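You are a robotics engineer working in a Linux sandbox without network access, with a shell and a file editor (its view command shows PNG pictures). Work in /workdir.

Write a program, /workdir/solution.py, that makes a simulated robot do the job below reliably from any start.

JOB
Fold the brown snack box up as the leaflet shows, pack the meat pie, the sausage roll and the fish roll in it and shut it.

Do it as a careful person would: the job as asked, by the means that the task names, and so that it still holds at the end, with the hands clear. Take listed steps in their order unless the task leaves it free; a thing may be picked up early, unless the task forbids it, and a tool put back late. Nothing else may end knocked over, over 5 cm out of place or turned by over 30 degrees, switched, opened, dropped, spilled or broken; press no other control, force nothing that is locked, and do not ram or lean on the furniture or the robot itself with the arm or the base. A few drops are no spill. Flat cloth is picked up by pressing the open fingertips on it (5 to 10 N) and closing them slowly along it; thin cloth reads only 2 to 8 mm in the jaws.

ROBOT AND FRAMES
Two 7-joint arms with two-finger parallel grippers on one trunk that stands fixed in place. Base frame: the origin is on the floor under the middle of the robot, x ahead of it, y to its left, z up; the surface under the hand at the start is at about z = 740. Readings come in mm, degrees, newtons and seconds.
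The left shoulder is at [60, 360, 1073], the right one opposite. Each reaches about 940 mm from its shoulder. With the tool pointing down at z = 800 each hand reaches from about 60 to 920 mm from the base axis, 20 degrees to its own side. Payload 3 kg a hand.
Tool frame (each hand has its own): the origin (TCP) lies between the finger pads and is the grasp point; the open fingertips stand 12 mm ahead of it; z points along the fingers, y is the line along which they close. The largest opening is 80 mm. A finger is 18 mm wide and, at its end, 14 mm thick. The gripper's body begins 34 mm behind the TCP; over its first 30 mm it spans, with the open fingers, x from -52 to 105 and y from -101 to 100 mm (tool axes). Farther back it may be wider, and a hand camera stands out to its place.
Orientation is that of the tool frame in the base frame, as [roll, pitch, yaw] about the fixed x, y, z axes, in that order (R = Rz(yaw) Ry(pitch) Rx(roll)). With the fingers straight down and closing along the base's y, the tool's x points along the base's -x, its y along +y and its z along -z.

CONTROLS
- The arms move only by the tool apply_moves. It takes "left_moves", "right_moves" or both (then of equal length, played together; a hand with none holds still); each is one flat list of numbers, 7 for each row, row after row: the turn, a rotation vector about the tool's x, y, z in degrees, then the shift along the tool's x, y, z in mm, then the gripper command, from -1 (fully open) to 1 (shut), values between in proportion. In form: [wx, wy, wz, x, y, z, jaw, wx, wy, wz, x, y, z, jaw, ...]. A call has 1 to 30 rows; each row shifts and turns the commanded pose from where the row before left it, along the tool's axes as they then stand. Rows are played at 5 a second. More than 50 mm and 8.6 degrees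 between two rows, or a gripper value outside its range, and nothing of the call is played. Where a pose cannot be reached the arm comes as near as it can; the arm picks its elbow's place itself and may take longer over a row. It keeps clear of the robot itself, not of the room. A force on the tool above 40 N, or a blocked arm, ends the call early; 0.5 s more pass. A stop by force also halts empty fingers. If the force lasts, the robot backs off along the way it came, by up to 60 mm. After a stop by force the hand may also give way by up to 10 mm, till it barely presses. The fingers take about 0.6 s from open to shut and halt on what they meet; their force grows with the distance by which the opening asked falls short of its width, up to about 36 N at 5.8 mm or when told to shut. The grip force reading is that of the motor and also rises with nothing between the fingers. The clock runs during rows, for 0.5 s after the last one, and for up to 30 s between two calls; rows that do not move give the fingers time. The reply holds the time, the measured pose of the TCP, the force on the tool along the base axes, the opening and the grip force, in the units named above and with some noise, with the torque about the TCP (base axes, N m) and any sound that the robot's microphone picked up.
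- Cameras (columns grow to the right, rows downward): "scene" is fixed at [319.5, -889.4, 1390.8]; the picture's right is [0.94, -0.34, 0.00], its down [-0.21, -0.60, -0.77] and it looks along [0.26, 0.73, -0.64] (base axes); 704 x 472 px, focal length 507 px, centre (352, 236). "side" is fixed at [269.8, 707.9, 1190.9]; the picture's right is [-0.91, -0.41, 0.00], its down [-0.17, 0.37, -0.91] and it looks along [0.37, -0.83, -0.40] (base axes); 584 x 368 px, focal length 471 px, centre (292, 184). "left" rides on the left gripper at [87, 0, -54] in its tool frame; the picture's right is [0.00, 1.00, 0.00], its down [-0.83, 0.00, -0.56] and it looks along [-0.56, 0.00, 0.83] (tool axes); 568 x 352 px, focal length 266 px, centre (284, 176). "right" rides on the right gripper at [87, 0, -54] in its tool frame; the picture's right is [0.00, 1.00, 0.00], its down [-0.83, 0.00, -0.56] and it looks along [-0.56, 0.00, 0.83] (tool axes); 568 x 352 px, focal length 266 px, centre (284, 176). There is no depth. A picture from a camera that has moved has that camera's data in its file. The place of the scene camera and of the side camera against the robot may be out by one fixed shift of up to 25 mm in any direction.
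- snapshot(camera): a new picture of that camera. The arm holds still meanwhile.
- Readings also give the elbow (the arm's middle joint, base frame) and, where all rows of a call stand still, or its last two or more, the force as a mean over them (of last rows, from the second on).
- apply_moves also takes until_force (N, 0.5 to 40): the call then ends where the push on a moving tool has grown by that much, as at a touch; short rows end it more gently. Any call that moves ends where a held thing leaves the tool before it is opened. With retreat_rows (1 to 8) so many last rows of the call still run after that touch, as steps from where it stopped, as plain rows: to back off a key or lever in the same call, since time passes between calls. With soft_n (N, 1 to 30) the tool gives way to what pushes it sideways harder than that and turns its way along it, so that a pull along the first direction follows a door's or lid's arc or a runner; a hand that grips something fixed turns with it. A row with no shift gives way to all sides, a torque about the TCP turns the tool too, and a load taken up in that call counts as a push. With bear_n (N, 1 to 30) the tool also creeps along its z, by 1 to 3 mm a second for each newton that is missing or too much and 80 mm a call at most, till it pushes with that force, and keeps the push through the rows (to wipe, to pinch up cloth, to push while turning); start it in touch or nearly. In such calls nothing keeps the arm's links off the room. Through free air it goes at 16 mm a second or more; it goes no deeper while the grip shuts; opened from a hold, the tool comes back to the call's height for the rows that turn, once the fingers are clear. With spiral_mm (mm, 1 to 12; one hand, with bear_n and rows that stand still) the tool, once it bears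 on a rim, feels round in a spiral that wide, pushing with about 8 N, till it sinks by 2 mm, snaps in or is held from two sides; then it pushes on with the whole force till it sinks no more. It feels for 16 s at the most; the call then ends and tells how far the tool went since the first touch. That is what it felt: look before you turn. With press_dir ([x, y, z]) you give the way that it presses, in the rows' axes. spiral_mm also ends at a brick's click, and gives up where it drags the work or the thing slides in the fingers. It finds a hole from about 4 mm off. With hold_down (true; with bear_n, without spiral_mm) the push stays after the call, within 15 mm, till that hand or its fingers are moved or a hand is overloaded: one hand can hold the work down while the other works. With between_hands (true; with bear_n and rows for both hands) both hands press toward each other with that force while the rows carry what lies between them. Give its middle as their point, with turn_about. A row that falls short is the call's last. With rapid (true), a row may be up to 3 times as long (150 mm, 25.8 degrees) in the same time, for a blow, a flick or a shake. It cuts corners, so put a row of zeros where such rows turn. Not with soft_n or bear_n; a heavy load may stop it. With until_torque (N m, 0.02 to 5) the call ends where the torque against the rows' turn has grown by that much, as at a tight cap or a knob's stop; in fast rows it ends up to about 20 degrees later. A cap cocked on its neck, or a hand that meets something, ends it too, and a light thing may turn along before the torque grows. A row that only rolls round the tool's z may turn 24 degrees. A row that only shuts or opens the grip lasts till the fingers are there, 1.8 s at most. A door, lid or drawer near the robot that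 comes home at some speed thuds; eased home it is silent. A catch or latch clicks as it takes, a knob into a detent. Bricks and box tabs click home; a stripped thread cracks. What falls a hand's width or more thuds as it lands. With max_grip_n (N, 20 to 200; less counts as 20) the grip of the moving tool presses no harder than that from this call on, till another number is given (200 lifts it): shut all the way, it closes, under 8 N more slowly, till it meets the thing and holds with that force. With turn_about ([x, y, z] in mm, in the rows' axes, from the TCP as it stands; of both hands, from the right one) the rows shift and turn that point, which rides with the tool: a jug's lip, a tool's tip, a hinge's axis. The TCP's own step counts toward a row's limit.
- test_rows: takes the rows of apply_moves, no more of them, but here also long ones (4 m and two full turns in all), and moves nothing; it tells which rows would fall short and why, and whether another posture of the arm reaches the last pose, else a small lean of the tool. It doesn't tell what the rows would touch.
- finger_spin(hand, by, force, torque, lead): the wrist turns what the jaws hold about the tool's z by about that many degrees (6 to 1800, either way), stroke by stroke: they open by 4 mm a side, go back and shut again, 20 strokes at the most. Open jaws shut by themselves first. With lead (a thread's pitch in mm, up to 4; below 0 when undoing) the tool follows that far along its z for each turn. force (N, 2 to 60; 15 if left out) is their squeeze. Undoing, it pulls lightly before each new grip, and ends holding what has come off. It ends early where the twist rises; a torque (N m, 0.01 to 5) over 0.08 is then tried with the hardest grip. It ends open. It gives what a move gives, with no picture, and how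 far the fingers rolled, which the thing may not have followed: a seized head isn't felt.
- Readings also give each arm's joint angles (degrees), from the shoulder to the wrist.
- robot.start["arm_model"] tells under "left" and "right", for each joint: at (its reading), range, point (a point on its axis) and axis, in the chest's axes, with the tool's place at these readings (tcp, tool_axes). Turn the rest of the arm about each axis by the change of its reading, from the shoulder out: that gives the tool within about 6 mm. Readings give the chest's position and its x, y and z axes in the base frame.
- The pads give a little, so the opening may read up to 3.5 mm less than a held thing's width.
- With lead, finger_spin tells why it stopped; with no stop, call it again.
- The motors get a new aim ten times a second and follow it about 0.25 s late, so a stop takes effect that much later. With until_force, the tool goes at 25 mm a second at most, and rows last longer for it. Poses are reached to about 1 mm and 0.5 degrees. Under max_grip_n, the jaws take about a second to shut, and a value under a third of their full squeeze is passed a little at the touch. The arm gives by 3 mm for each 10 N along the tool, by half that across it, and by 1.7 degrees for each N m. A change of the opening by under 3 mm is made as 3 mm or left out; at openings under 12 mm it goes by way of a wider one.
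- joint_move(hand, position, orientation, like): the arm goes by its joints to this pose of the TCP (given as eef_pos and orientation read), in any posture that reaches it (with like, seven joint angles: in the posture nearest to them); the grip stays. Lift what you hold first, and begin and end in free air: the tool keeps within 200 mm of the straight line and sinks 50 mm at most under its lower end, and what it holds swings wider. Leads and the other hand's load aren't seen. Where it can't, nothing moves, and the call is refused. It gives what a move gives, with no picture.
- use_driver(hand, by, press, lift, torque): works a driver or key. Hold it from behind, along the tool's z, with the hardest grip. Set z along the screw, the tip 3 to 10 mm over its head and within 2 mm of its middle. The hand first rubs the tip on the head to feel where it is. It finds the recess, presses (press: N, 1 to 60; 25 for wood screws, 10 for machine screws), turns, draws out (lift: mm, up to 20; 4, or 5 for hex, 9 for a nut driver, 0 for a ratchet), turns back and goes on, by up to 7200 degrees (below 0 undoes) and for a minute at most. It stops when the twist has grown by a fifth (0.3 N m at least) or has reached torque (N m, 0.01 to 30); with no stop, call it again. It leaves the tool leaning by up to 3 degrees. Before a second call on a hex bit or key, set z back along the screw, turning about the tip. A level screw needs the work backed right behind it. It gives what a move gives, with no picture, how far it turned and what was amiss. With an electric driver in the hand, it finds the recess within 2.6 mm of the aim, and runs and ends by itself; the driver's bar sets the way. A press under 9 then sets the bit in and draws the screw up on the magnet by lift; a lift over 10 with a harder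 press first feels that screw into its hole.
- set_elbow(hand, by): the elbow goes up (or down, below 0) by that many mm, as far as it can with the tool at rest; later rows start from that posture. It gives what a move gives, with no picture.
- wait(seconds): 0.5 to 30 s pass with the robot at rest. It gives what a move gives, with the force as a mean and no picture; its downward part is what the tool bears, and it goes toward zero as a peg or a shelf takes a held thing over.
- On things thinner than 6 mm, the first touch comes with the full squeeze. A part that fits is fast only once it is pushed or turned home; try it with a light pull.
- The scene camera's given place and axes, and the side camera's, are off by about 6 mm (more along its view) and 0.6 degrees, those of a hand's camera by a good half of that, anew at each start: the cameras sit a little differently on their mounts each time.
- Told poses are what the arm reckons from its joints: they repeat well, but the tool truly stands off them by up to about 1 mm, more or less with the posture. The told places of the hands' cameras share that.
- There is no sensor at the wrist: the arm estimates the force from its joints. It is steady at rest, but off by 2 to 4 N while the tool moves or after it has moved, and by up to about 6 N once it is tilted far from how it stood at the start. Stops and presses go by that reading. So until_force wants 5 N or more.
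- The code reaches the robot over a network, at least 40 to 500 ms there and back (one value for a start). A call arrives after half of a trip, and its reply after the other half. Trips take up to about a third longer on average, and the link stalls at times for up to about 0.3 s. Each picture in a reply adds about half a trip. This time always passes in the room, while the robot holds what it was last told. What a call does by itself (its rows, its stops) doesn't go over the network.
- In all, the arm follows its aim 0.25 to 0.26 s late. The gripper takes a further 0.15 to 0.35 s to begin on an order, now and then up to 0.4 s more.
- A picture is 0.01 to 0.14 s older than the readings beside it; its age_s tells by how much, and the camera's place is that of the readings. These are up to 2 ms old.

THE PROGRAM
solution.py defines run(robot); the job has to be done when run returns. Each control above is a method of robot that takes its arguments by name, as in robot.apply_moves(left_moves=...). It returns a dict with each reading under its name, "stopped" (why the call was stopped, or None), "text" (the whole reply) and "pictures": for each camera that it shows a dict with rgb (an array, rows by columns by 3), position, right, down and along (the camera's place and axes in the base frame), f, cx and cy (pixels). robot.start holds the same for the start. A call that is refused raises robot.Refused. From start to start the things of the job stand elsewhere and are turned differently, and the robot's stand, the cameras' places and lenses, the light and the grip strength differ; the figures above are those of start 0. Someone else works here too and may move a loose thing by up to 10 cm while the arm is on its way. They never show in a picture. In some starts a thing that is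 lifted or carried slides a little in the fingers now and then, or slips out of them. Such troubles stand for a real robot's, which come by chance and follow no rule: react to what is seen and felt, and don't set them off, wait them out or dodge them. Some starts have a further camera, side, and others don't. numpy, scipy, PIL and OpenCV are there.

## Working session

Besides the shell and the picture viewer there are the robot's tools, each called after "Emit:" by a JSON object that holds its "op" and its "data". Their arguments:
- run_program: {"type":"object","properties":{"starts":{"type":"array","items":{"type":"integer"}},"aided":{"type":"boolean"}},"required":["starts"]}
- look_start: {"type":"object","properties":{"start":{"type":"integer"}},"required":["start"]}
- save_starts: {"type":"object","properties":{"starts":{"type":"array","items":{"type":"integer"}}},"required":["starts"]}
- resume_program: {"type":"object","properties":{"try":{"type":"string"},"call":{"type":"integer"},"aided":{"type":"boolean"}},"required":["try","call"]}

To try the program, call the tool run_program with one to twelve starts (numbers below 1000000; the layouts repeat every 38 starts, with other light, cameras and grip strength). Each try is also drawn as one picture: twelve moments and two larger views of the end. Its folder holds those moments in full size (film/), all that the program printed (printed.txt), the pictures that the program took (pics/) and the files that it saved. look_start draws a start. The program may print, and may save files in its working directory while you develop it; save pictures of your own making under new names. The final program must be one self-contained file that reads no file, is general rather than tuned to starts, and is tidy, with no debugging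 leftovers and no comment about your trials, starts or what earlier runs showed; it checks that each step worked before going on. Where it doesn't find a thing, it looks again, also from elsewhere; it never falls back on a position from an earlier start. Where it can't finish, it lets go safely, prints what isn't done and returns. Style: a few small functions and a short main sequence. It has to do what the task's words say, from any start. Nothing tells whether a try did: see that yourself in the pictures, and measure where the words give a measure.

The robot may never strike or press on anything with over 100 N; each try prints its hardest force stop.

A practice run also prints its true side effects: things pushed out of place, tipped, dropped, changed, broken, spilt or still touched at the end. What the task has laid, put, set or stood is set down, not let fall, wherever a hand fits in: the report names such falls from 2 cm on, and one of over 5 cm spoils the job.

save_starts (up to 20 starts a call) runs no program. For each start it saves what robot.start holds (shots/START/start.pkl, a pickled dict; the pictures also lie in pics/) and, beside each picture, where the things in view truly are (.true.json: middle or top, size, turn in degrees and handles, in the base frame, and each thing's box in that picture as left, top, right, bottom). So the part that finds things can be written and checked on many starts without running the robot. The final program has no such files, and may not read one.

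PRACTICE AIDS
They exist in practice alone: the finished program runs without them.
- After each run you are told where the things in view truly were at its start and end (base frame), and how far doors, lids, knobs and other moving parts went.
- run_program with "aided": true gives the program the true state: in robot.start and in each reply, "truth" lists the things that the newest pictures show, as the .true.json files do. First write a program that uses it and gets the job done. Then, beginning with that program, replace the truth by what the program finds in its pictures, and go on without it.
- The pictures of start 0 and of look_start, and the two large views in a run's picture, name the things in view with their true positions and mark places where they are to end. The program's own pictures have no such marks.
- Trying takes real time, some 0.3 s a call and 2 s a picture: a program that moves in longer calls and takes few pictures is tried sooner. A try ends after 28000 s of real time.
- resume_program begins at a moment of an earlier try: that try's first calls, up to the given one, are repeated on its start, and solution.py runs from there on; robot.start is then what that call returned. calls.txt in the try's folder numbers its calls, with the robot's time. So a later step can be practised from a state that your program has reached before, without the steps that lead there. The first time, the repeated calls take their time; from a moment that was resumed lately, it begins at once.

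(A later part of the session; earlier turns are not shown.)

```bash
cd /workdir; cat src/e_steps.py
```

```text
def survey(cell):
    """Find the flat card and the table's edge, and learn from the card how the cameras sit on the hands."""
    views = cell.views_from(*OVERVIEW)
    state = search(views, cell.box)
    x, y = min(state[0], 570), state[1]
    for left, right in ((0, -90), (-180, 0), (-90, 90)):
        views += cell.views_from(pose(x, y + 110, 220, left, gap=80), pose(x, y - 250, 220, right, gap=80))
    slack = np.r_[50, 50, 20, np.full(len(CREASES), 0.05)]
    for calibrate in (False, True, True):
        state, support = fit_edges(views, state, slack, calibrate)
    if support < 500:
        raise Failed('the flat card is not to be seen')
    cell.box = state
    cell.edge = min(np.percentile(view.ground(np.argwhere(view.green)[:, ::-1], 0)[:, 0], 0.1) for view in views[-2:])


# ---------------------------------------------------------------- moving the box about

def is_at(cell, goal, slack):
    return (np.abs(cell.box[:3] - goal) < slack).all()


CORNERS = np.array([(98, 171.5), (90.5, -349.5)])  # a finger in the flat card's inner corners, front and back


def corner_finger(hand, corner, side, frames):
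    """A finger in the near (-1) or far (1) corner, leaning as much as the arm needs to get there."""
    yaw = {'left': -180, 'right': 180}[hand] * (side > 0)
    for lean in (15, 25, 35):
        finger = level(pose(*corner * (side, 1), 0, yaw, ry=-lean * side), 1.6)
        if all(stretch(hand, in_base(finger, frame)) < 785 for frame in frames):
            return finger, True
    return finger, False


def plan_push(start, goal):
    """Push each end of the card from the side it needs. A front end too far for the left hand is fetched first."""
    need = (placed(CORNERS * (0, 1), goal) - placed(CORNERS * (0, 1), start))[:, 0]
    sides = np.where(need + 0.3 * need[::-1] > 0, -1, 1)  # a push at one end swings the other end back
    left, reached = corner_finger('left', CORNERS[0], sides[0], (start, goal))
    if reached:
        return {'left': left, 'right': corner_finger('right', CORNERS[1], sides[1], (start, goal))[0]}, goal
    return {'right': corner_finger('right', CORNERS[0], 1, [start])[0]}, np.r_[placed((-50, 0), start), start[2] + 16]


def push_card(cell, goal):
    start = cell.box[:3]
    fingers, goal = plan_push(start, goal)
    if 'left' not in fingers:
        cell.go(BASE, [OVERVIEW[0]])
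    spots = {hand: moved(p, *np.sign(p[:2]) * (7, 4)) for hand, p in fingers.items()}
    cell.move(**{hand: [moved(p, z=110), moved(p, z=35), moved(p, z=12)] for hand, p in spots.items()})
    if cell.move(**{hand: [moved(p, z=5), moved(p, z=2), p] for hand, p in spots.items()}, until_force=12):
        ways = {hand: [in_base(p, frame) for frame in np.linspace(start, goal, 12)] for hand, p in fingers.items()}
        if cell.go(BASE, **ways, step=9, until_force=15):
            cell.go(goal, **{hand: [moved(p, z=2), moved(p, z=20)] for hand, p in spots.items()})


def bring_to_edge(cell):
    """Lay the flat card along the table's edge, with its near side wall hanging over."""
    goal = np.array([cell.edge + 108, -115, 0])
    for _ in range(5):
        push_card(cell, goal)
        cell.look()
        if is_at(cell, goal - (20, 0, 0), (37, 30, 6)):
            return
    raise Failed('the card does not lie along the edge')


WALL_GRIP = pose(-91.5, 50, 32, -90, rx=-12)


def expect_card(cell, hand):
    opening = cell.reading[hand + '_opening']
    if not 1 < opening < 6:
        raise Failed(f'the fingers stand {opening} mm apart, so they do not hold the card')


def take_wall(cell, hand, grip, gap=36, **other):
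    """Close a hand on a standing wall, while the other one takes its own way."""
    above = moved(grip, back=55, gap=gap)
    cell.move(**{hand: [level(above, 130), above, moved(grip, gap=gap), grip, grip]}, **other)
    expect_card(cell, hand)


def leave_wall(grip, gap=30):
    return [moved(grip, gap=gap)] * 2 + [moved(grip, back=60, gap=gap)]


def shift(cell, x, y, angle=0):
    """Slide the box by its near wall to where the arms can do the next fold."""
    goal = np.array([x, y, angle], float)
    for _ in range(3):
        if is_at(cell, goal, (12, 22, 4)):
            return
        take_wall(cell, 'left', WALL_GRIP)
        frames = np.linspace(cell.box[:3], goal, int(np.abs(goal - cell.box[:3]) @ (1, 1, 5) / 20) + 2)
        cell.go(BASE, [in_base(moved(WALL_GRIP, z=1.5), frame) for frame in frames])
        cell.box[:3] = goal
        cell.move([WALL_GRIP, *leave_wall(WALL_GRIP)])
        cell.look()
    raise Failed('the box does not stay where it is put')


# ---------------------------------------------------------------- folding

def hover(holder):
    return [level(holder, z) for z in (130, 70, 30, 15, 10, 7)]


def press(holder, z=-2.5):
    """Down onto the card; the arm gives, so that the depth sets the force."""
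    return [level(holder, h) for h in (5.6, 4.8, 4, 3.2, *np.linspace(2.4, z, 5))]


def unpress(holder):
    return [level(holder, 2), level(holder, 7)]


def sweep(cell, way, back):
    """Fold a panel too far with the right hand, hold it till the crease takes the bend, and let it come back."""
    cell.move(right=way + [way[-1]] * 18, step=6)
    cell.move(right=back, step=20)


def arc(panel, start, end, step=4):
    poses = [panel.on(angle) for angle in np.linspace(start, end, int(abs(end - start) / step) + 1)]
    return [moved(p, z=max(6.2 - p[2], 0)) if start else p for p in poses]


def sweep_side(cell, side, holder, start):
    way = arc(side, start, 168)
    outside = moved(way[0], *22 * unit(side.way))
    cell.move(hover(holder), [level(outside, 130)] + [moved(outside, z=z) for z in (50, 20, 8, 3, 0)])
    cell.move(press(holder, -3))
    sweep(cell, way, arc(side, 160, 80, 8) + [side.at(35, 90, 25)])


def fold_near_side(cell):
    sweep_side(cell, Section(-91.5, 5, 180, 0, 53.2), pose(30, 75, 0, -180, rx=-12), 0)


def break_crease(cell, hands, grip, holder, depth, pivot, tilt, share):
    """Raise a panel that lies too flat to get under: hold it down and tip the rest of the box up about its crease."""
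    lifter, presser = hands
    take_wall(cell, lifter, grip, **{presser: hover(holder)})
    cell.move(**{presser: press(holder, depth)})
    way = [tipped(grip, pivot, part, share) for part in np.linspace((0, 0), tilt, 16)]
    cell.move(**{lifter: way[1:] + [way[-1]] * 15})
    cell.move(**{lifter: way[:6:-1] + [way[6]] * 3 + way[6::-1] + leave_wall(grip, 36),
                 presser: [level(holder, depth)] * 9 + unpress(holder) + [level(holder, 40)]})


def work_place(cell):
    x = max(495, cell.edge + 40)
    return x, -115 - 0.9 * (x - 495)


def crease_inner_wall(cell):
    shift(cell, *work_place(cell))
    break_crease(cell, ('right', 'left'), pose(-93.5, -58, 35, 90, rx=20), pose(35, 157, 0, -90), -1.5,
                 (0, 149.5, HALF), (-48, 0), 0.7)


def fold_far_side(cell):
    if cell.angle('far side') < 9:
        shift(cell, *work_place(cell))
        break_crease(cell, ('left', 'right'), pose(-94, 70, 38, -90, ry=-4), pose(108, -75, 0, 180, ry=20), -0.5,
                     (91.5, 0, HALF), (0, 44), 0.65)
        cell.look({'far side': 16})
    sweep_side(cell, Section(91.5, -35, 0, 180, 53.2), pose(-25, 35, 0, 0, rx=-12), 15)


def turn_ear(cell, hands, holder, sx, sy):
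    """Take an ear of a standing side and turn it in about its upright crease."""
    turner, presser = hands

    def at(angle):
        spot = placed((0, 45 * sy), (91.5 * sx, 93.2 * sy, angle * sx * sy))
        yaw = sx * sy * (angle - 90) - 180 * (sx < 0 < sy)  # the left wrist has more room turned the other way round
        return pose(*spot, 25, yaw)
    around = moved(at(0), x=18 * sx, gap=60)
    cell.move(**{turner: [level(around, 130), moved(around, z=55), around], presser: [level(holder, 7)]})
    cell.move(**{presser: press(holder, 0)})
    cell.move(**{turner: [moved(at(0), x=x * sx, gap=gap) for x, gap in ((12, 44), (6, 28), (0, 16), (0, 0), (0, 0))]})
    expect_card(cell, turner)
    angles = *np.linspace(0, 144, 19), *[144] * 15, *np.linspace(144, 82, 9)
    cell.move(**{turner: [at(angle) for angle in angles]})
    expect_card(cell, turner)
    cell.move(**{turner: leave_wall(at(82), 24), presser: unpress(holder)})


def turn_ears(cell, hands, holder, end, sy):
    cell.move(**{hands[1]: hover(holder)[:3]})
    for side, sx in (('far', 1), ('near', -1)):
        ear = 3 + CREASES.index(f'{side} {end} ear')
        if cell.box[ear] < 60:
            turn_ear(cell, hands, holder, sx, sy)
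            cell.box[ear] = 80


def turn_front_ears(cell):
    turn_ears(cell, ('left', 'right'), pose(0, -180, 0, 90), 'front', 1)


def turn_back_ears(cell):
    turn_ears(cell, ('right', 'left'), pose(0, 134, 0, -90, rx=-10), 'back', -1)


LID_HOLDER = pose(0, -230, 0, 90, rx=10)
FRONT = Section(0, 0, 90, 0)


def fold_inner_wall(cell):
    wall = Section(0, 149.5, 90, 0, 59.5, offset=14)

    def on(angle):
        p = wall.on(angle, 6, np.interp(angle, (0, 20, 70, 100), (5, 12, 12, 16)))
        return moved(p, z=max(4.5 - p[2], 0))
    outside = moved(on(8), y=14)
    cell.move([level(outside, 130), moved(outside, z=30), moved(outside, z=5), moved(on(8), y=10)], hover(LID_HOLDER))
    cell.move(right=press(LID_HOLDER, -3))
    cell.move([on(angle) for angle in range(8, 153, 4)] + [on(152)] * 15, step=5)
    cell.move([on(angle) for angle in range(145, 80, -10)] + [FRONT.at(182, 85, 0, 0)], step=12)


def raise_front_wall(cell):
    def grip(front, inner):
        y, z = (96.5, HALF) + 53 * unit(front) + 50 * unit(front + inner)
        return moved(pose(0, y, z, 0, rx=0.55 * (front + inner - 90)), back=-8)
    take_wall(cell, 'left', grip(0, 85), 40, right=hover(LID_HOLDER))
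    cell.move(right=press(LID_HOLDER, -3.5))
    angles = *np.linspace((0, 85), (88, 55), 25), *[(88, 55)] * 15, *np.linspace((88, 55), (50, 80), 9)
    cell.move([grip(*pair) for pair in angles] + leave_wall(grip(50, 80)))


def jaws(y, z, lean, gap):
    """Jaws astride the front wall, with the tip of the outer finger's pad at (y, z)."""
    return FRONT.at(y, z, lean, -gap / 2, gap)


def lock_tabs(cell):
    """The tabs drag on the floor. Rocking the shut jaws lifts them along, and they drop in when the grip eases."""
    for _ in range(8):
        for lean in (0, 0, 7, 14, 7, 0):
            cell.move([moved(jaws(98, 14, lean, cell.reading['left_opening']), gap=0)] * 3)
        cell.move([jaws(99, 14, 0, 14)] * 5)
        if cell.clicks >= 2:
            return
    raise Failed('the tabs do not click in')


def roll_inner_wall(cell):
    """Straddle the two walls, roll the inner one over the ears and down, and lock it."""
    if cell.clicks >= 2:
        return
    holder = pose(0, -135, 0, 90, rx=20)
    keys = [((142, 39, 20, 80), 0), ((96, 42, 25, 80), 12), ((97, 42, 42, 80), 5), ((97, 42, 42, 48), 8),
            ((97, 39, 12, 40), 2), ((97, 32, 0, 36), 1), ((97, 13, 0, 36), 5), ((97, 13, 0, 26), 3)]
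    cell.move([jaws(150, 130, 15, 80), jaws(150, 60, 20, 80), jaws(*keys[0][0])], hover(holder))
    cell.move(right=press(holder, -1))
    cell.move([jaws(*key) for (a, _), (b, n) in zip(keys, keys[1:]) for key in np.linspace(a, b, n + 1)[1:]], step=8)
    lock_tabs(cell)
    cell.move(leave_wall(jaws(99, 14, 0, 14)), unpress(holder))


def hold_by_wall(depth):
    return [moved(WALL_GRIP, z=-z) for z in range(1, depth + 1)]


def tuck_back_ears(cell):
    """The ears have sprung back; now that the sides are locked, push them well in, out of the back wall's way."""
    shift(cell, max(560, cell.edge + 100), -10)
    take_wall(cell, 'left', WALL_GRIP)
    cell.move(hold_by_wall(3))
    for sx in (1, -1):
        def at(angle):
            spot = placed((HALF * sx, -46), (91.5 * sx, -93.2, -angle * sx)) - (14 * sx, 9)
            return pose(*spot, 36, 90, rx=12)
        cell.move(right=[level(at(62), 100)] + [at(angle) for angle in np.linspace(62, 170, 15)] + [at(170)] * 15
                  + [at(angle) for angle in np.linspace(170, 86, 7)] + [level(at(86), 90)])
    cell.move([WALL_GRIP, *leave_wall(WALL_GRIP)])


def raise_back_wall(cell):
    """Tip the box forward to get a finger under the lid's end, and swing lid and back wall up as one."""
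    back = Section(0, -96.6, -90, -90, 280.4)

    def on(angle):
        return back.on(angle, np.interp(angle, (25, 70), (55, 20)), 22)
    tips = [tipped(WALL_GRIP, (0, 97.85, 0), (-angle, 0)) for angle in (0, 2, 4, 6, 8)]
    outside = moved(on(9), y=-35, z=3)
    take_wall(cell, 'left', WALL_GRIP, right=[pose(0, -400, 170, -90, rx=30), moved(outside, z=60), outside])
    cell.move(tips + tips[-1:])
    cell.move(right=[on(9)], step=8)
    cell.move(tips[::-1] + hold_by_wall(6))
    cell.move(right=[on(angle) for angle in (*np.linspace(9, 93, 34), *[93] * 10, *range(88, 59, -5))]
              + [moved(on(60), y=-90), moved(on(60), y=-90, z=50)])
    cell.move([WALL_GRIP, *leave_wall(WALL_GRIP)], [pose(0, -350, 280, 0)])


def fold_on_lid(cell, panel, holder, top, depth=-6, ajar=13, posture=None):
    """Press the lid down flat, with a finger of the other hand under the panel, and sweep the panel over."""
    def on_lid(angle):
        y, z = (-96.6, HALF) + (-96.6 - holder[1]) * unit(180 - angle) + HALF * unit(90 - angle)
        return level(moved(holder, y=y - holder[1]), z + 1)
    way = arc(panel, 24, top)
    outside = moved(way[0], *24 * unit(panel.way))
    high = pose(*outside[:2], 220, panel.yaw)
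    waiting = pose(holder[0], -20, 220, holder[3])
    if posture:
        cell.move([waiting], [pose(*HOME['right'][:4])])
        cell.swing('right', cell.box[:3], high, posture)
    cell.move([waiting], [high, moved(high, z=-85), moved(outside, z=15)])
    cell.move([moved(on_lid(36), z=60)] + [on_lid(angle) for angle in np.linspace(36, ajar, 9)])
    cell.move(right=[moved(outside, z=4), (outside + way[0]) / 2, way[0]])
    cell.move([on_lid(angle) for angle in np.linspace(ajar, 1, 10)] + press(holder, depth),
              list(np.linspace(way[0], way[2], 10)))
    away = panel.at(70, 100, 0)
    sweep(cell, way[2:], arc(panel, top - 8, top / 2, 8) + [panel.at(40, 70, 10), away, moved(away, y=-110, z=110)])
    cell.move([on_lid(angle) for angle in (0, 2, 6, 12, 20, 28, 36)] + [level(on_lid(36), 200), waiting])
    if posture:
        cell.swing('right', cell.box[:3], HOME['right'])


def fold_near_wing(cell):
    x = max(497, cell.edge + 35)
    shift(cell, x, 0.4 * (x - 497), 36)
    fold_on_lid(cell, Section(-87.1, -238, 180, 0, 44.5), pose(25, -220, 0, -180, rx=-12), 170,
                posture=(-80, 65, 85, 140, -80, 60, 15))


def fold_far_wing(cell):
    shift(cell, max(500, cell.edge + 55), -25)
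    fold_on_lid(cell, Section(87.1, -240, 0, 180, 44.5), pose(-25, -220, 0, 0, rx=-12), 170)


def fold_flap(cell):
    """Only so far that the flap keeps its spring: that is what holds the lid shut."""
    fold_on_lid(cell, Section(0, -332.6, -90, 90, 44), pose(0, -220, 0, -90, rx=-12), 103, depth=-3.8, ajar=8)
```

```bash
cd /workdir; cat src/a_head.py src/b_vision.py src/c_pastry.py src/z_debug.py; cat mk.py
```

```text
"""Fold the snack box, pack the three pastries in it and shut it.

Lengths are in mm and angles in degrees; z is the height over the table. Most poses are given in the box's frame:
its origin is the middle of the box's floor, y points to the front wall and x to the side wall far from the robot.
"""
import contextlib
import re
from collections import Counter, namedtuple
from functools import partial

import cv2
import numpy as np
from scipy import ndimage, optimize
from scipy.spatial.transform import Rotation

TABLE = np.array([0, 0, 740.])
SHOULDER = {'left': np.array([60, 360]), 'right': np.array([60, -360])}
HANDS = tuple(SHOULDER)
HALF = 1.35  # half the card's thickness


class Failed(Exception):
    """A move or a search did not work out."""


def turn(x=0., y=0., z=0.):
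    return cv2.Rodrigues(np.radians([x, y, z]))[0]


def unit(angle):
    return np.array([np.cos(np.radians(angle)), np.sin(np.radians(angle))])


def placed(points, frame):
    """Points of the plane, given in a frame (x, y, angle), in the base frame."""
    return np.asarray(points) @ turn(z=frame[2])[:2, :2].T + frame[:2]


def blank():
    """The cut card. Each panel has a parent, a crease (a point of it and the way across it) and an outline."""
    def whole(half):
        return half + [(-x, y) for x, y in half[::-1]]
    panels = {
        'floor': (None, None, whole([(91.5, 96.5), (91.5, -96.6)])),
        'front wall': ('floor', (0, 96.5, 90), whole([(91.5, 96.5), (91.5, 149.5)])),
        'inner wall': ('front wall', (0, 149.5, 90), whole([(88.5, 149.5), (86, 209), (68, 209), (66, 212), (35, 212),
                                                            (33, 209)])),
        'back wall': ('floor', (0, -96.6, -90), whole([(90, -96.6), (90, -149.6)])),
        'lid': ('back wall', (0, -149.6, -90), whole([(87.1, -149.6), (87.1, -332.6)])),
        'flap': ('lid', (0, -332.6, -90), whole([(81, -332.6), (71, -377)]))}
    for name, s in (('near', -1), ('far', 1)):
        side = [(91.5, 93.2), (144.7, 93.2), (144.7, -93.2), (91.5, -93.2)]
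        wing = [(87.1, -155), (100, -159), (112.5, -170), (123, -186), (132, -206), (132, -308), (87.1, -325)]
        panels[name + ' side'] = ('floor', (91.5 * s, 0, 90 - 90 * s), np.multiply(side, (s, 1)))
        panels[name + ' wing'] = ('lid', (87.1 * s, 0, 90 - 90 * s), np.multiply(wing, (s, 1)))
        for end, e, tip in (('front', 1, 154.3), ('back', -1, 152.6)):
            ear = [(93.5, 93.2), (93.5, tip), (132, tip), (142.7, tip - 19), (142.7, 93.2)]
            panels[f'{name} {end} ear'] = (name + ' side', (0, 93.2 * e, 90 * e), np.multiply(ear, (s, e)))
    return panels


PANELS = blank()
CREASES = list(PANELS)[1:]


# ---------------------------------------------------------------- seeing

class View:
    """A hand camera's picture, sorted into green table and warm-coloured things on it."""

    def __init__(self, hand, picture, mount):
        self.hand, self.picture, self.mount = hand, picture, mount
        self.rgb = picture['rgb'].astype(np.float32)
        smooth = cv2.GaussianBlur(self.rgb, (0, 0), 1)
        red, green, blue = np.moveaxis(smooth / (smooth.sum(2, keepdims=True) + 12), 2, 0)
        self.green = ndimage.binary_opening((green - red > 0.05) & (green - blue > 0.05), iterations=2)
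        self.warm = (red - green > 0.03) & (red - blue > 0.11)
        self.table = np.zeros(self.green.shape, np.uint8)
        if self.green.any():
            cv2.fillConvexPoly(self.table, cv2.convexHull(cv2.findNonZero(self.green.astype(np.uint8))), 1)
        self.votes = (self.warm * self.table - 1. * self.green).astype(np.float32)

    def camera(self):
        axes = np.array([self.picture[k] for k in ('right', 'down', 'along')], float).T
        return axes @ turn(*self.mount[3:]), self.picture['position'] - TABLE + axes @ self.mount[:3]

    def project(self, points):
        axes, place = self.camera()
        p, c = (points - place) @ axes, self.picture
        return p[..., :2] * c['f'] / np.maximum(p[..., 2:], 20) + (c['cx'] - 0.5, c['cy'] - 0.5)

    def ground(self, pixels, z):
        """Where the rays of these pixels meet the height z."""
        axes, place = self.camera()
        c = self.picture
        rays = np.insert((pixels - (c['cx'] - 0.5, c['cy'] - 0.5)) / c['f'], 2, 1, axis=-1) @ axes.T
        return place[:2] + rays[..., :2] * (z - place[2]) / rays[..., 2:]

    def cover(self, outlines):
        mask = np.zeros(self.green.shape, np.uint8)
        for outline in outlines:
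            cv2.fillPoly(mask, [np.round(16 * self.project(outline)).astype(np.int32)], 1, shift=4)
        return mask


def sample(image, pixels):
    return ndimage.map_coordinates(image, [pixels[..., 1], pixels[..., 0]], np.float32, order=1)


def panel_frames(state):
    """Each panel's axes and origin, for a state made of the box's x, y, angle and the angles of its creases."""
    frames = {'floor': (turn(z=state[2]), np.array([state[0], state[1], HALF]))}
    for name, angle in zip(CREASES, state[3:]):
        parent, (x, y, way), _ = PANELS[name]
        axes, origin = frames[parent]
        fold = turn(*unit(way - 90) * angle)
        frames[name] = axes @ fold, origin + axes @ ((x, y, 0) - fold @ (x, y, 0))
    return frames


def outlines(state):
    return [PANELS[name][2] @ axes[:, :2].T + origin for name, (axes, origin) in panel_frames(state).items()]


def rim():
    """Points along all panels' edges: the panel's number, the point, the way along the edge and the way out."""
    rows = []
    for k, (_, _, outline) in enumerate(PANELS.values()):
        outline = np.array(outline, float)
        sense = np.sign(cv2.contourArea(outline.astype(np.float32), True))
        for a, b in zip(outline, np.roll(outline, -1, 0)):
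            length = np.linalg.norm(b - a)
            dx, dy = (b - a) / length
            rows += [(k, *(a + s * np.array([dx, dy])), dx, dy, sense * dy, -sense * dx)
                     for s in np.arange(4, length - 3, 7)]
    rows = np.array(rows)
    return rows[:, 0].astype(int), rows[:, 1:3], rows[:, 3:5], rows[:, 5:]


RIM = rim()


def rim_points(state):
    """The rim in the base frame: points, ways along, ways out and the panels' normals."""
    axes, origins = (np.array(part)[RIM[0]] for part in zip(*panel_frames(state).values()))
    points, along, out = (np.einsum('nij,nj->ni', axes[:, :, :2], part) for part in RIM[1:])
    return points + origins, along, out, axes[:, :, 2]


def match_edges(view, state, reach):
    """Find the card's border with the table near each rim point that the model shows against the table."""
    points, along, out, normals = rim_points(state)
    pixels = view.project(points)
    across = (view.project(points + along) - pixels)[:, ::-1] * (1, -1)
    across /= np.linalg.norm(across, axis=1, keepdims=True) + 1e-9
    across *= np.sign(((view.project(points + out) - pixels) * across).sum(1, keepdims=True))
    faces = HALF * normals * np.sign(((view.project(points + normals) - pixels) * across).sum(1, keepdims=True))
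    pixels = view.project(points + faces)
    free = sample(view.cover(outlines(state)), pixels + 3 * across) < 0.1
    steps = np.arange(-reach - 3, reach + 3.1, 0.5)
    line = pixels[:, None] + steps[:, None] * across[:, None]
    tint = sample(view.rgb[..., 1] - view.rgb[..., 0], line)
    fits = (sample(view.warm, line[:, :-12]) > 0.9) & (sample(view.green, line[:, 12:]) > 0.9)
    fits &= (tint[:, 5:-7] < 0) & (tint[:, 7:-5] > 0)
    cost = np.where(fits, np.abs(steps[6:-6]), np.inf)
    found = np.flatnonzero(free & np.isfinite(cost.min(1)))
    first = cost[found].argmin(1)
    window = tint[found[:, None], first[:, None] + np.arange(13)]
    inside, outside = window[:, :2].mean(1, keepdims=True), window[:, -2:].mean(1, keepdims=True)
    shift = steps[first] - 0.25 + 0.5 * ((outside - window) / (outside - inside + 1e-6)).clip(0, 1).sum(1)
    return found, faces[found], across[found], pixels[found] + shift[:, None] * across[found]


def fit_edges(views, state, slack, calibrate=False):
    """Refine the state (and the cameras' mounts) on the card's borders. Returns it and how many points agree."""
    mounts = list({view.hand: view.mount for view in views}.values()) if calibrate else []
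    prior = np.concatenate([state, *mounts])
    slack = np.concatenate([slack] + [(5, 5, 10, 0.6, 0.6, 0.6)] * len(mounts))

    def misses(values):
        for k, mount in enumerate(mounts):
            mount[:] = values[len(state) + 6 * k:][:6]
        points = rim_points(values[:len(state)])[0]
        return np.concatenate([((view.project(points[found] + faces) - seen) * across).sum(1)
                               for view, (found, faces, across, seen) in zip(views, matches)])

    values = prior.copy()
    for reach in (14, 10, 6, 4, 3, 3):
        matches = [match_edges(view, values[:len(state)], reach) for view in views]
        miss = misses(values)
        slopes = np.array([misses(values + 0.05 * step) - miss for step in np.eye(len(values))]).T / 0.05
        change = np.zeros(len(values))
        for _ in range(4):
            weighted = slopes.T / (1 + ((miss + slopes @ change) * 4 / reach) ** 2)
            change = np.linalg.solve(weighted @ slopes + np.diag(slack ** -2.),
                                     (prior - values) / slack ** 2 - weighted @ miss)
        values += change
        miss = misses(values)
    return values[:len(state)], int((np.abs(miss) < 1).sum())


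def overlap(views, state):
    shapes = outlines(state)
    return sum(float((view.votes * view.cover(shapes)).sum()) for view in views)


def settle(views, state):
    """Shift and turn the model till it covers the most card and the least table."""
    best = overlap(views, state)
    for size in (24, 12, 6, 3):
        steps = np.eye(3, len(state)) * [[size], [size], [size / 4]]
        while True:
            score, trial = max(((overlap(views, state + step), state + step) for step in (*steps, *-steps)),
                               key=lambda pair: pair[0])
            if score <= best:
                break
            best, state = score, trial
    return state


def search(views, state):
    """Try the model everywhere on the table."""
    grid = np.mgrid[400:860:20, -400:200:20].reshape(2, -1).T
    results = []
    for angle in range(-60, 61, 6):
        points, _, out, _ = rim_points(np.r_[0, 0, angle, state[3:]])
        inner = (points - 14 * out)[::6] + np.insert(grid, 2, 0, axis=1)[:, None]
        scores = sum(sample(view.votes, view.project(inner)).sum(1) for view in views)
        results.append((scores.max(), *grid[scores.argmax()], angle))
    trials = [settle(views, np.r_[pose, state[3:]]) for _, *pose in sorted(results)[-3:]]
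    return max(trials, key=lambda trial: overlap(views, trial))


Blob = namedtuple('Blob', 'place width slenderness')  # a place is x, y and the way of the thing's length


def blobs(view, state):
    """The pastry-like things in a view: warm ones on the table, and on the box those yellower than its card."""
    box = view.cover(outlines(state)) > 0
    yellow = cv2.GaussianBlur(view.rgb[..., 0] - view.rgb[..., 2], (0, 0), 1)
    card = np.median(yellow[box & view.warm]) if (box & view.warm).any() else 0
    near_box = ndimage.binary_dilation(box, iterations=4)
    mask = ndimage.binary_fill_holes(view.warm & np.where(near_box, yellow > 1.45 * card, view.table > 0))
    labels, _ = ndimage.label(ndimage.binary_opening(mask, iterations=2))
    found = []
    for k in np.flatnonzero(np.bincount(labels.ravel())[1:] > 80) + 1:
        blob = labels == k
        ring = ndimage.binary_dilation(blob, iterations=6) & ~ndimage.binary_dilation(blob, iterations=3)
        middle, (length, width), way = cv2.minAreaRect(view.ground(np.argwhere(blob)[:, ::-1], 12).astype(np.float32))
        if width > length:
            length, width, way = width, length, way + 90
        if (view.green | near_box)[ring].mean() > 0.5 and 80 < length < 160 and 20 < width < 85:
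            found.append(Blob(np.array([*middle, (way + 135) % 180 - 135]), width, length / width))
    return found


# ================= DEBUG
import pickle, time
np.set_printoptions(precision=1, suppress=True, linewidth=170)
TN = {'near side': 'right side', 'far side': 'left side', 'front wall': 'front wall', 'back wall': 'back wall', 'lid': 'lid', 'flap': 'lid flap',
      'near wing': 'right lid wing', 'far wing': 'left lid wing', 'near front ear': 'right front ear', 'far front ear': 'left front ear',
      'near back ear': 'right back ear', 'far back ear': 'left back ear'}
LOG = []; TRUTH = {}; LOGF = open('log.txt', 'w')
def dlog(*a): print(*a, file=LOGF, flush=True)
def trueframe(T):
    if 'brown snack box' not in T: return None
    A = [(0, 0)]; B = [T['brown snack box']['centre'][:2]]
    for k, v in {'back wall': (0, -96.5), 'front wall': (0, 96.5), 'right side': (-91.5, 0), 'left side': (91.5, 0)}.items():
        if k in T: A.append(v); B.append(T[k]['pivot'][:2])
    A = np.array(A, float); B = np.array(B, float); a = A-A.mean(0); b = B-B.mean(0)
    th = np.degrees(np.arctan2((a[:, 0]*b[:, 1]-a[:, 1]*b[:, 0]).sum(), (a*b).sum())) if len(A) > 1 else T['brown snack box']['yaw'] % 360-180
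    return np.r_[B.mean(0)-turn(z=th)[:2, :2] @ A.mean(0), th]
def _view(self, hand):
    r = self.robot.snapshot(camera=hand); T = {t['name'].replace('brown snack box ', ''): t for t in r.get('truth') or []}
    TRUTH.update(T); LOG.append(dict(hand=hand, picture=r['pictures'][hand], truth=T, box=self.box.copy(), mount=self.mounts[hand].copy(), clock=self.reading['clock'], step=STEP[0], aim=self.aim.copy()))
    return View(hand, r['pictures'][hand], self.mounts[hand])
Cell.view = _view
def report(cell, tag):
    tf = trueframe(TRUTH); o = []
    for c in CREASES:
        t = TRUTH.get(TN.get(c), {}).get('now')
        if c == 'inner wall' and 'wall top' in TRUTH and c in TRUTH: t = TRUTH['wall top']['now']+TRUTH[c]['now']
        if abs(cell.angle(c)) > 2 or abs(t or 0) > 2: o.append(''.join(w[0] for w in c.split())+('l' if c in ('flap', 'front wall') else '')+f'={cell.angle(c):.0f}/'+(f'{t:.0f}' if t is not None else '?'))
    dlog(f"  [{cell.reading['clock']:.0f}] {tag} {cell.box[:3]} err {cell.box[:3]-tf if tf is not None else None} n={SUP[0]}", *o, 'q3', *(int(cell.reading[h+'_joint angles'][2]) for h in HANDS))
SUP = [0]; STEP = ['']; _fe = fit_edges
def fit_edges(*a):
    r = _fe(*a); SUP[0] = r[1]; return r
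_look = Cell.look
def look(self, expected=None):
    TRUTH.clear(); _look(self, expected); report(self, 'look')
Cell.look = look
_play = Arms.play; NC = [0]
def play(self, path, **guard):
    s = _play(self, path, **guard); r = self.reading
    extra = [l for l in r['text'].split('\n') if not l.startswith(('clock', 'left_', 'right_', 'chest', 'stops so')) and 'joints allow' not in l]
    e = (self.measured()-path[-1])[:, :3]; I = lambda v: ','.join(str(int(round(x))) for x in v); B = self.box[:3]
    loc = lambda p: in_base(moved(p, *-B[:2]), (0, 0, -B[2]))
    if extra or np.abs(e).max() > 7.5 or VERBOSE: dlog(f"    [{r['clock']:.1f}]", *(f"{h[0].upper()} {I(loc(path[-1][k]))} e {I(e[k])} F {I(r[h+'_force'])} {r[h+'_opening']}/{r[h+'_finger_force']:.0f} q {I(np.array(r[h+'_joint angles'])[[0,2,4,6]])} |" for k, h in enumerate(HANDS)), *extra)
    return s
Arms.play = play
_sight = sight
def sight(cell, place):
    TRUTH.clear(); k, p = _sight(cell, place); t = TRUTH.get(k)
    dlog(f"  [{cell.reading['clock']:.0f}] sight z={cell.aim[0,2]:.0f} {k} {p} off {offset(place, p)}", t and f"err {placed(p[:2]-t['centre'][:2], (0,0,-cell.aim[0,3]))} {(p[2]-t['yaw']+90)%180-90:.0f}")
    return k, p
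_bj = pastry_end; BJ = []
def pastry_end(cell):
    TRUTH.clear(); r = _bj(cell); LOG[-1]['bj'] = True
    t = min((t for k, t in TRUTH.items() if k in PASTRIES), key=lambda t: np.linalg.norm(t['centre'][:2]-cell.aim[0, :2]), default=None)
    if cell.aim[0, 2] > 12: dlog(f"    hold {cell.aim[0,6]:.1f}", cell.reading['left_opening'], cell.reading['left_finger_force'], f"moved {r-BJ[-1]:.1f} of {BJ[-1]:.0f}", t and (t['name'], round(t['centre'][2]-LASTZ[0], 1)))
    else:
        dlog(f"    shut {cell.aim[0,6]:.1f}", cell.reading['left_opening'], cell.reading['left_finger_force'])
        if t: LASTZ[0] = t['centre'][2]
    BJ.append(r); return r
LASTZ = [0]
_attempt = attempt
def attempt(cell, name, action, expected):
    STEP[0] = name; dlog(f"[{cell.reading['clock']:.0f}] {name}")
    def once(c):
        TRIES[0] += 1
        if TRIES[0] > MAXTRIES: raise SystemExit
        try: action(c)
        except (Failed, c.robot.Refused) as e: dlog('  FAILED', e); raise
    TRIES = [0]
    ok = _attempt(cell, name, once, expected)
    if action is survey: report(cell, 'survey'); dlog('  edge', cell.edge, cell.mounts)
    STATES.append((name, cell.reading['clock'], cell.box.copy(), cell.edge, {h: m.copy() for h, m in cell.mounts.items()}, cell.aim.copy()))
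    if name == LAST: raise SystemExit
    return ok
def probe(cell, tag, cams=('scene', 'left')):
    T = {}
    for c in cams:
        r = cell.robot.snapshot(camera=c); T.update({t['name'].replace('brown snack box ', ''): t for t in r.get('truth') or []})
    tf = trueframe(T); r = cell.reading; e = (cell.measured()-cell.aim)[:, :3]
    dlog(f"  [{r['clock']:.0f}] {tag} d={tf-cell.box[:3] if tf is not None else None} z={T.get('brown snack box', {}).get('centre', [0,0,0])[2]}", *(f"{''.join(w[0] for w in k.split())}={t['now']:.0f}" for k, t in T.items() if abs(t.get('now', 0)) > 2),
         'eL', e[0], 'eR', e[1], 'FL', np.array(r['left_force']), 'FR', np.array(r['right_force']), r['left_opening'], 'clicks', cell.clicks)
STATES = []; _run = run
def run(robot):
    try:
        if RESUME:
            cell = Cell(robot); name, _, cell.box, cell.edge, cell.mounts, cell.aim = min(RESUME, key=lambda r: abs(r[1]-robot.start['clock']))
            names = [s[0] for s in STEPS]
            for step in STEPS[names.index(name)+1:]:
                if not attempt(cell, *step): break
        else: _run(robot)
    except SystemExit: pass
    finally: pickle.dump((LOG, STATES), open('log.pkl', 'wb'))
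import sys,glob,pickle,numpy as np
# usage: mk.py [final] [last=STEP] [tries=N] [verbose=1] [resume=RUNDIR:STEP]
opt=dict(a.split('=',1) if '=' in a else (a,1) for a in sys.argv[1:])
src=''.join(open(f).read() for f in sorted(glob.glob('/workdir/src/[a-y]*.py')))
if 'final' not in opt:
    res='None'
    if 'resume' in opt:
        ds,st=opt['resume'].split(':'); res='['
        for d in ds.split(','):
            d=glob.glob(f'/workdir/runs/{d}*')[0]
            S=[s for s in pickle.load(open(d+'/log.pkl','rb'))[1] if st in s[0]][0]
            res+=f"({S[0]!r},{S[1]},np.array({S[2].tolist()}),{float(S[3])},{{h:np.array(m) for h,m in {({h:m.tolist() for h,m in S[4].items()})}.items()}},np.array({S[5].tolist()})),"
            calls=[l.split() for l in open(d+'/calls.txt') if l[0].isdigit()]
            k=max(i for i,c in enumerate(calls) if float(c[1])<=S[1]+0.06 and c[3]!='snapshot')
            print('try',d.split('/')[-1],'call',calls[k][0])
        res+=']'
    last=[l.split("'")[1] for l in src.split('\n') if l.startswith("    ('") and opt.get('last','@') in l]
    src+=open('/workdir/src/z_debug.py').read()+f"\nLAST={last[0] if last else None!r}; MAXTRIES={opt.get('tries',3)}; VERBOSE={opt.get('verbose',0)}; RESUME={res}\n"
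    if 'extra' in opt: src+=open(opt['extra']).read()
open('/workdir/solution.py','w').write(src); compile(src,'solution.py','exec'); print(len(src.split('\n')),'lines')
```

```bash
cd /workdir; for d in runs/118_* runs/121_*; do echo "== $d"; awk '/^\[/{s=$0} /held thing/{print s " :: " substr($0,1,110)}' $d/log.txt | grep -E "pack|clear" | cut -c1-170; done; cat dev/ed.py
```

```text
== runs/118_start12
[687] pack the meat pie ::     [705.7] L -44,268,2,-22,0,0,53 e 0,1,0 F 0,0,0 50.8/3 q -6,14,-36,22 | R 20,-420,250,90,0,0,80 e 0,0,0 F -
== runs/118_start13
[594] pack the meat pie ::     [612.6] L -28,306,2,-106,0,0,53 e 1,0,0 F 0,-1,0 51.7/2 q 4,4,-12,-86 | R 20,-420,250,90,0,0,80 e 0,0,1 F 
== runs/118_start14
[590] pack the meat pie ::     [606.2] L -31,348,2,-32,0,0,53 e 0,1,0 F 1,0,1 51.5/2 q -8,8,-24,-9 | R 20,-420,250,90,0,0,80 e 0,0,0 F 0,
== runs/118_start15
[27] clear the table ::     [44.6] L 83,326,2,-144,0,0,53 e -1,0,0 F 0,-1,1 51.6/2 q 18,5,-8,-104 | R -45,-245,220,80,0,0,80 e 0,0,0 F
[682] pack the meat pie ::     [701.8] L 48,286,2,-91,0,0,53 e -1,1,-1 F 0,-1,2 46.2/9 q -12,18,-32,-55 | R 20,-420,250,90,0,0,80 e 0,0,-
[682] pack the meat pie ::     [711.5] L 48,286,2,-91,0,0,52 e 0,0,0 F 0,-2,1 52.2/1 q -13,19,-32,-57 | R 20,-420,250,90,0,0,80 e 0,1,0 F
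[682] pack the meat pie ::     [771.4] L -42,161,2,-121,0,0,52 e 0,0,0 F 1,-2,1 52.2/1 q 17,9,-20,-76 | R 20,-420,250,90,0,0,80 e -1,0,0 
== runs/118_start16
[25] clear the table ::     [69.7] L 146,326,2,-23,0,0,53 e -1,-1,-1 F 1,2,-1 51.3/2 q 19,12,-13,5 | R -20,-251,220,92,0,0,80 e 0,0,0 
[664] pack the meat pie ::     [689.5] L 274,253,2,-90,0,0,53 e -1,-1,-2 F 1,1,-2 45.4/9 q -3,20,-23,-71 | R 20,-420,250,90,0,0,80 e 0,0,
== runs/118_start17
[614] pack the meat pie ::     [641.4] L 16,346,2,26,0,0,53 e -1,1,0 F 1,1,-1 51.0/2 q -15,15,-27,51 | R 20,-420,250,90,0,0,80 e 0,0,-1 F
== runs/118_start18
[26] clear the table ::     [43.5] L -100,322,2,-118,0,0,53 e 0,0,0 F 1,1,2 51.7/2 q 19,1,-2,-96 | R 4,-254,220,90,0,0,80 e 0,0,0 F 0,
[699] pack the sausage roll ::     [733.0] L 96,432,2,-90,0,0,56 e 1,0,1 F 1,0,3 37.1/1 q 4,-8,12,-104 | R 20,-420,250,90,0,0,80 e 0,0,0 F 0,
== runs/118_start19
[30] clear the table ::     [106.4] L -64,384,2,-73,0,0,53 e 0,0,0 F 0,0,1 51.5/2 q -29,39,-61,2 | R -101,-234,220,78,0,0,80 e 0,0,0 F
[712] pack the meat pie ::     [731.3] L -24,382,2,-90,0,0,53 e -1,0,-2 F 2,-1,1 45.8/10 q -4,2,-7,-85 | R 20,-420,250,90,0,0,80 e 1,-1,0
== runs/121_start15
[28] clear the table ::     [51.9] L 141,290,2,-135,0,0,53 e 0,1,2 F 0,-1,2 51.5/2 q 20,4,-6,-97 | R -46,-245,220,81,0,0,80 e 0,0,0 F 
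[674] pack the meat pie ::     [691.5] L 50,286,2,-91,0,0,53 e 1,1,1 F -2,-2,2 45.9/8 q -3,11,-20,-65 | R 20,-420,250,90,0,0,80 e 1,0,-1 
[674] pack the meat pie ::     [702.5] L 50,286,2,-91,0,0,52 e 0,0,0 F 0,-2,1 52.4/1 q -4,12,-20,-65 | R 20,-420,250,90,0,0,80 e 0,0,0 F 
[674] pack the meat pie ::     [712.1] L 50,288,2,-91,0,0,52 e 0,0,0 F -1,0,1 52.0/1 q -4,12,-20,-65 | R 20,-420,250,90,0,0,80 e 0,0,0 F 
[674] pack the meat pie ::     [721.9] L 50,286,2,-91,0,0,51 e 0,0,0 F -2,0,2 51.6/1 q -4,12,-20,-64 | R 20,-420,250,90,0,0,80 e 0,0,0 F 
== runs/121_start20
[31] clear the table ::     [82.4] L -84,319,2,-68,0,0,53 e -1,-1,-2 F -2,0,3 45.9/9 q -11,35,-53,5 | R -45,-247,220,85,0,0,80 e 0,0,0
[686] pack the meat pie ::     [706.2] L -36,432,2,-91,0,0,53 e -1,0,-1 F 0,1,2 52.5/1 q -8,0,-1,-96 | R 20,-420,250,90,0,0,80 e 0,0,0 F 
[686] pack the meat pie ::     [716.6] L -36,430,2,-91,0,0,52 e 0,0,0 F -1,0,2 52.2/2 q -8,1,-2,-95 | R 20,-420,250,90,0,0,80 e 0,0,0 F 2
== runs/121_start21
[29] clear the table ::     [74.8] L -157,327,2,-90,0,0,53 e 1,0,0 F 1,-1,0 52.6/1 q 17,6,-12,-49 | R -121,-236,220,83,0,0,80 e 0,0,0 
[748] pack the meat pie ::     [776.2] L -25,349,2,-91,0,0,53 e 0,1,-1 F 0,-2,-1 52.4/1 q -1,4,-9,-79 | R 20,-420,250,90,0,0,80 e -1,0,0 
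== runs/121_start24
[608] pack the meat pie ::     [635.4] L -48,350,2,-106,0,0,53 e 1,1,0 F 0,-2,1 51.6/2 q 1,2,-5,-98 | R 20,-420,250,90,0,0,80 e 0,0,0 F 1
== runs/121_start25
[645] pack the meat pie ::     [664.6] L -40,406,2,-86,0,0,53 e -1,1,0 F 2,0,0 52.2/1 q -21,10,-34,-64 | R 20,-420,250,90,0,0,80 e -1,0,-
== runs/121_start26
[33] clear the table ::     [90.9] L -47,391,2,-110,0,0,53 e 0,0,1 F 0,0,0 51.7/2 q -4,19,-32,-51 | R -160,-217,220,75,0,0,80 e 0,0,0 
[33] clear the table ::     [135.0] L 251,191,11,-1,-10,-14,31 e -1,0,-1 F 0,1,-2 30.8/1 q 11,34,-38,41 | R -160,-217,220,75,0,0,80 e 
[33] clear the table ::     [148.8] L 251,191,11,-1,-10,-14,31 e -1,0,0 F -1,0,0 30.8/1 q 13,21,-26,40 | R -160,-217,220,75,0,0,80 e 0
[33] clear the table ::     [201.1] L 254,193,11,-2,-10,-14,30 e 0,1,0 F -2,2,0 30.3/2 q 17,8,-8,34 | R 20,-280,250,90,0,0,80 e 0,0,-1
[33] clear the table ::     [215.0] L 256,193,11,-2,-10,-14,31 e -2,0,1 F -1,0,0 30.4/1 q 19,3,-4,33 | R 20,-280,250,90,0,0,80 e 0,0,0
[33] clear the table ::     [267.4] L 257,194,11,-3,-10,-14,31 e -1,1,0 F 0,1,0 30.3/2 q 18,7,-8,32 | R 20,-280,250,90,0,0,80 e 0,1,1 
== runs/121_start29
[28] clear the table ::     [45.0] L -170,304,2,-57,0,0,53 e -1,1,1 F 1,0,1 51.4/2 q 14,3,-9,-38 | R 6,-248,220,96,0,0,80 e 0,0,0 F -1
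[657] pack the meat pie ::     [676.1] L -9,393,2,-91,0,0,53 e 0,0,0 F 1,0,0 51.6/2 q -5,2,-7,-86 | R 20,-420,250,90,0,0,80 e 1,0,-1 F 1,
== runs/121_start30
[35] clear the table ::     [57.2] L -189,257,2,-101,0,0,53 e -1,0,0 F 1,-2,1 51.1/2 q 7,5,-10,-95 | R -12,-264,220,106,0,0,80 e 0,0,0
[700] pack the meat pie ::     [741.7] L -37,170,40,-90,0,0,53 e 10,347,1 F 1,-2,0 52.5/0 q -14,-1,0,-105 | R 20,-420,250,90,0,0,80 e -1,
[700] pack the meat pie ::     [784.6] L -27,516,2,-90,0,0,52 e -1,1,0 F 1,-2,2 51.1/2 q -13,-2,2,-106 | R 20,-420,250,90,0,0,80 e 0,0,0 
def rep(f,a,b):
    p='/workdir/src/'+[x for x in __import__('os').listdir('/workdir/src') if x.startswith(f+'_')][0]; s=open(p).read()
    assert s.count(a)==1,(f,s.count(a),a); open(p,'w').write(s.replace(a,b))
```

```bash
cd /workdir; for s in 21 25; do awk '/fold up the far side/{p=1} /turn in the front ears/{p=0} p' runs/121_start$s/log.txt | cut -c1-260; done; grep -l "held thing" runs/11[0-9]_*/log.txt | while read f; do awk -v f=$f '/^\[/{s=$0} /held thing/{ if (s !~ /pack|clear/) print f, s, substr($0,1,90)}' $f; done | cut -c1-190 | tail -30
```

```text
[184] fold up the far side
    [193.5] L -16,70,157,-90,0,25,0 e -60,0,-67 F 1,0,-1 0.0/18 q 16,31,-14,-34 | R 108,-75,3,180,0,20,0 e 0,1,3 F -2,-1,1 0.0/16 q -9,27,-18,-154 | stopped in row 6 (left hand): the held thing left the tool; the commanded pose is now the measured one
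  [210] look [ 499.8 -114.     0.2] err [ 1.4 -2.4 -0.1] n=208 iw=14/16 ns=91/72 nfe=-34/-36 nbe=-37/? q3 28 20
  [238] look [ 500.  -114.3    0.2] err [ 1.3 -2.6 -0.1] n=197 iw=15/16 ns=91/72 nfe=-34/-36 nbe=-37/? fbe=-22/? q3 28 21
  [265] look [ 502.1 -112.9    0.4] err [ 1.5 -2.5  0. ] n=202 iw=15/16 ns=91/86 nfe=-34/-36 nbe=-37/? fs=15/? fbe=-22/? q3 31 22
    [285.7] L -25,35,0,0,-12,0,0 e -1,0,5 F -1,0,9 0.0/18 q 28,17,-6,46 | R 58,-35,8,180,0,25,0 e 2,0,8 F -7,-2,20 0.0/16 q -11,34,-19,-148 |
  [294] look [ 500.5 -114.3   -0.6] err [ 1.5 -2.7  0.1] n=214 iw=15/16 ns=91/86 nfe=-34/-36 nbe=-37/? fs=89/? ffe=-28/-29 fbe=-27/-27 q3 33 23
[150] fold up the far side
    [160.2] L -16,70,157,-90,0,25,0 e -47,0,-45 F 2,-1,1 0.0/26 q 12,34,-8,-40 | R 108,-75,3,180,0,20,0 e 1,0,3 F 0,0,1 0.0/24 q -9,27,-18,-153 | stopped in row 9 (left hand): the held thing left the tool; the commanded pose is now the measured one
    [169.9] L -98,70,98,-90,0,-4,36 e 8,-1,-44 F 3,0,-2 19.2/0 q 28,19,-30,-16 | R 108,-75,43,180,0,20,0 e 0,0,-1 F 1,0,-1 0.0/24 q -11,29,-17,-154 | stopped in row 20 (left hand): the force on the tool passed its limit at 45 N (the readings are from after the
  FAILED stopped in row 20 (left hand): the force on the tool passed its limit at 45 N (the readings are from after the stop); the commanded pose is now the measured one
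  [176] look [ 497.8 -113.2   -0.4] err [-0.9 -2.9 -0.1] n=319 iw=15/14 ns=89/87 nfe=-28/-30 nbe=-31/-30 q3 28 20
  [200] look [ 497.7 -112.4   -0.2] err [-0.4 -2.8 -0.1] n=303 iw=15/14 ns=86/86 nfe=-28/-30 nbe=-31/? fs=18/? q3 28 19
    [220.4] L -25,35,0,0,-12,0,0 e -1,0,5 F -1,-1,8 0.0/23 q 29,16,-4,43 | R 58,-35,8,180,0,25,0 e 2,0,9 F 0,-2,23 0.0/26 q -10,33,-18,-148 |
  [228] look [ 496.6 -112.6   -0.8] err [-0.6 -2.8 -0.3] n=309 iw=14/14 ns=86/86 nfe=-28/-30 nbe=-31/? fs=88/? ffe=-30/-30 fbe=-29/-27 q3 30 22
runs/118_start12/log.txt [407] roll the inner wall over     [424.4] L 0,84,13,0,0,0,26 e 0,1,1 F 1,1,2 23.2/24 q 43,-2,4,38 | R 0,-135,2,90,20,0,0
runs/118_start15/log.txt [399] roll the inner wall over     [416.8] L 0,84,13,0,0,0,26 e -1,1,1 F 0,-2,3 23.8/22 q 44,-2,6,39 | R 0,-135,2,90,20,0
runs/118_start16/log.txt [402] roll the inner wall over     [419.2] L 0,84,13,0,0,0,26 e 0,2,2 F 0,1,2 23.0/26 q 43,-1,3,39 | R 0,-135,2,90,20,0,0
runs/118_start17/log.txt [333] roll the inner wall over     [351.4] L 0,84,13,0,0,0,26 e 0,-1,2 F 0,1,1 25.7/6 q 48,-6,8,37 | R 0,-135,2,90,20,0,0
```

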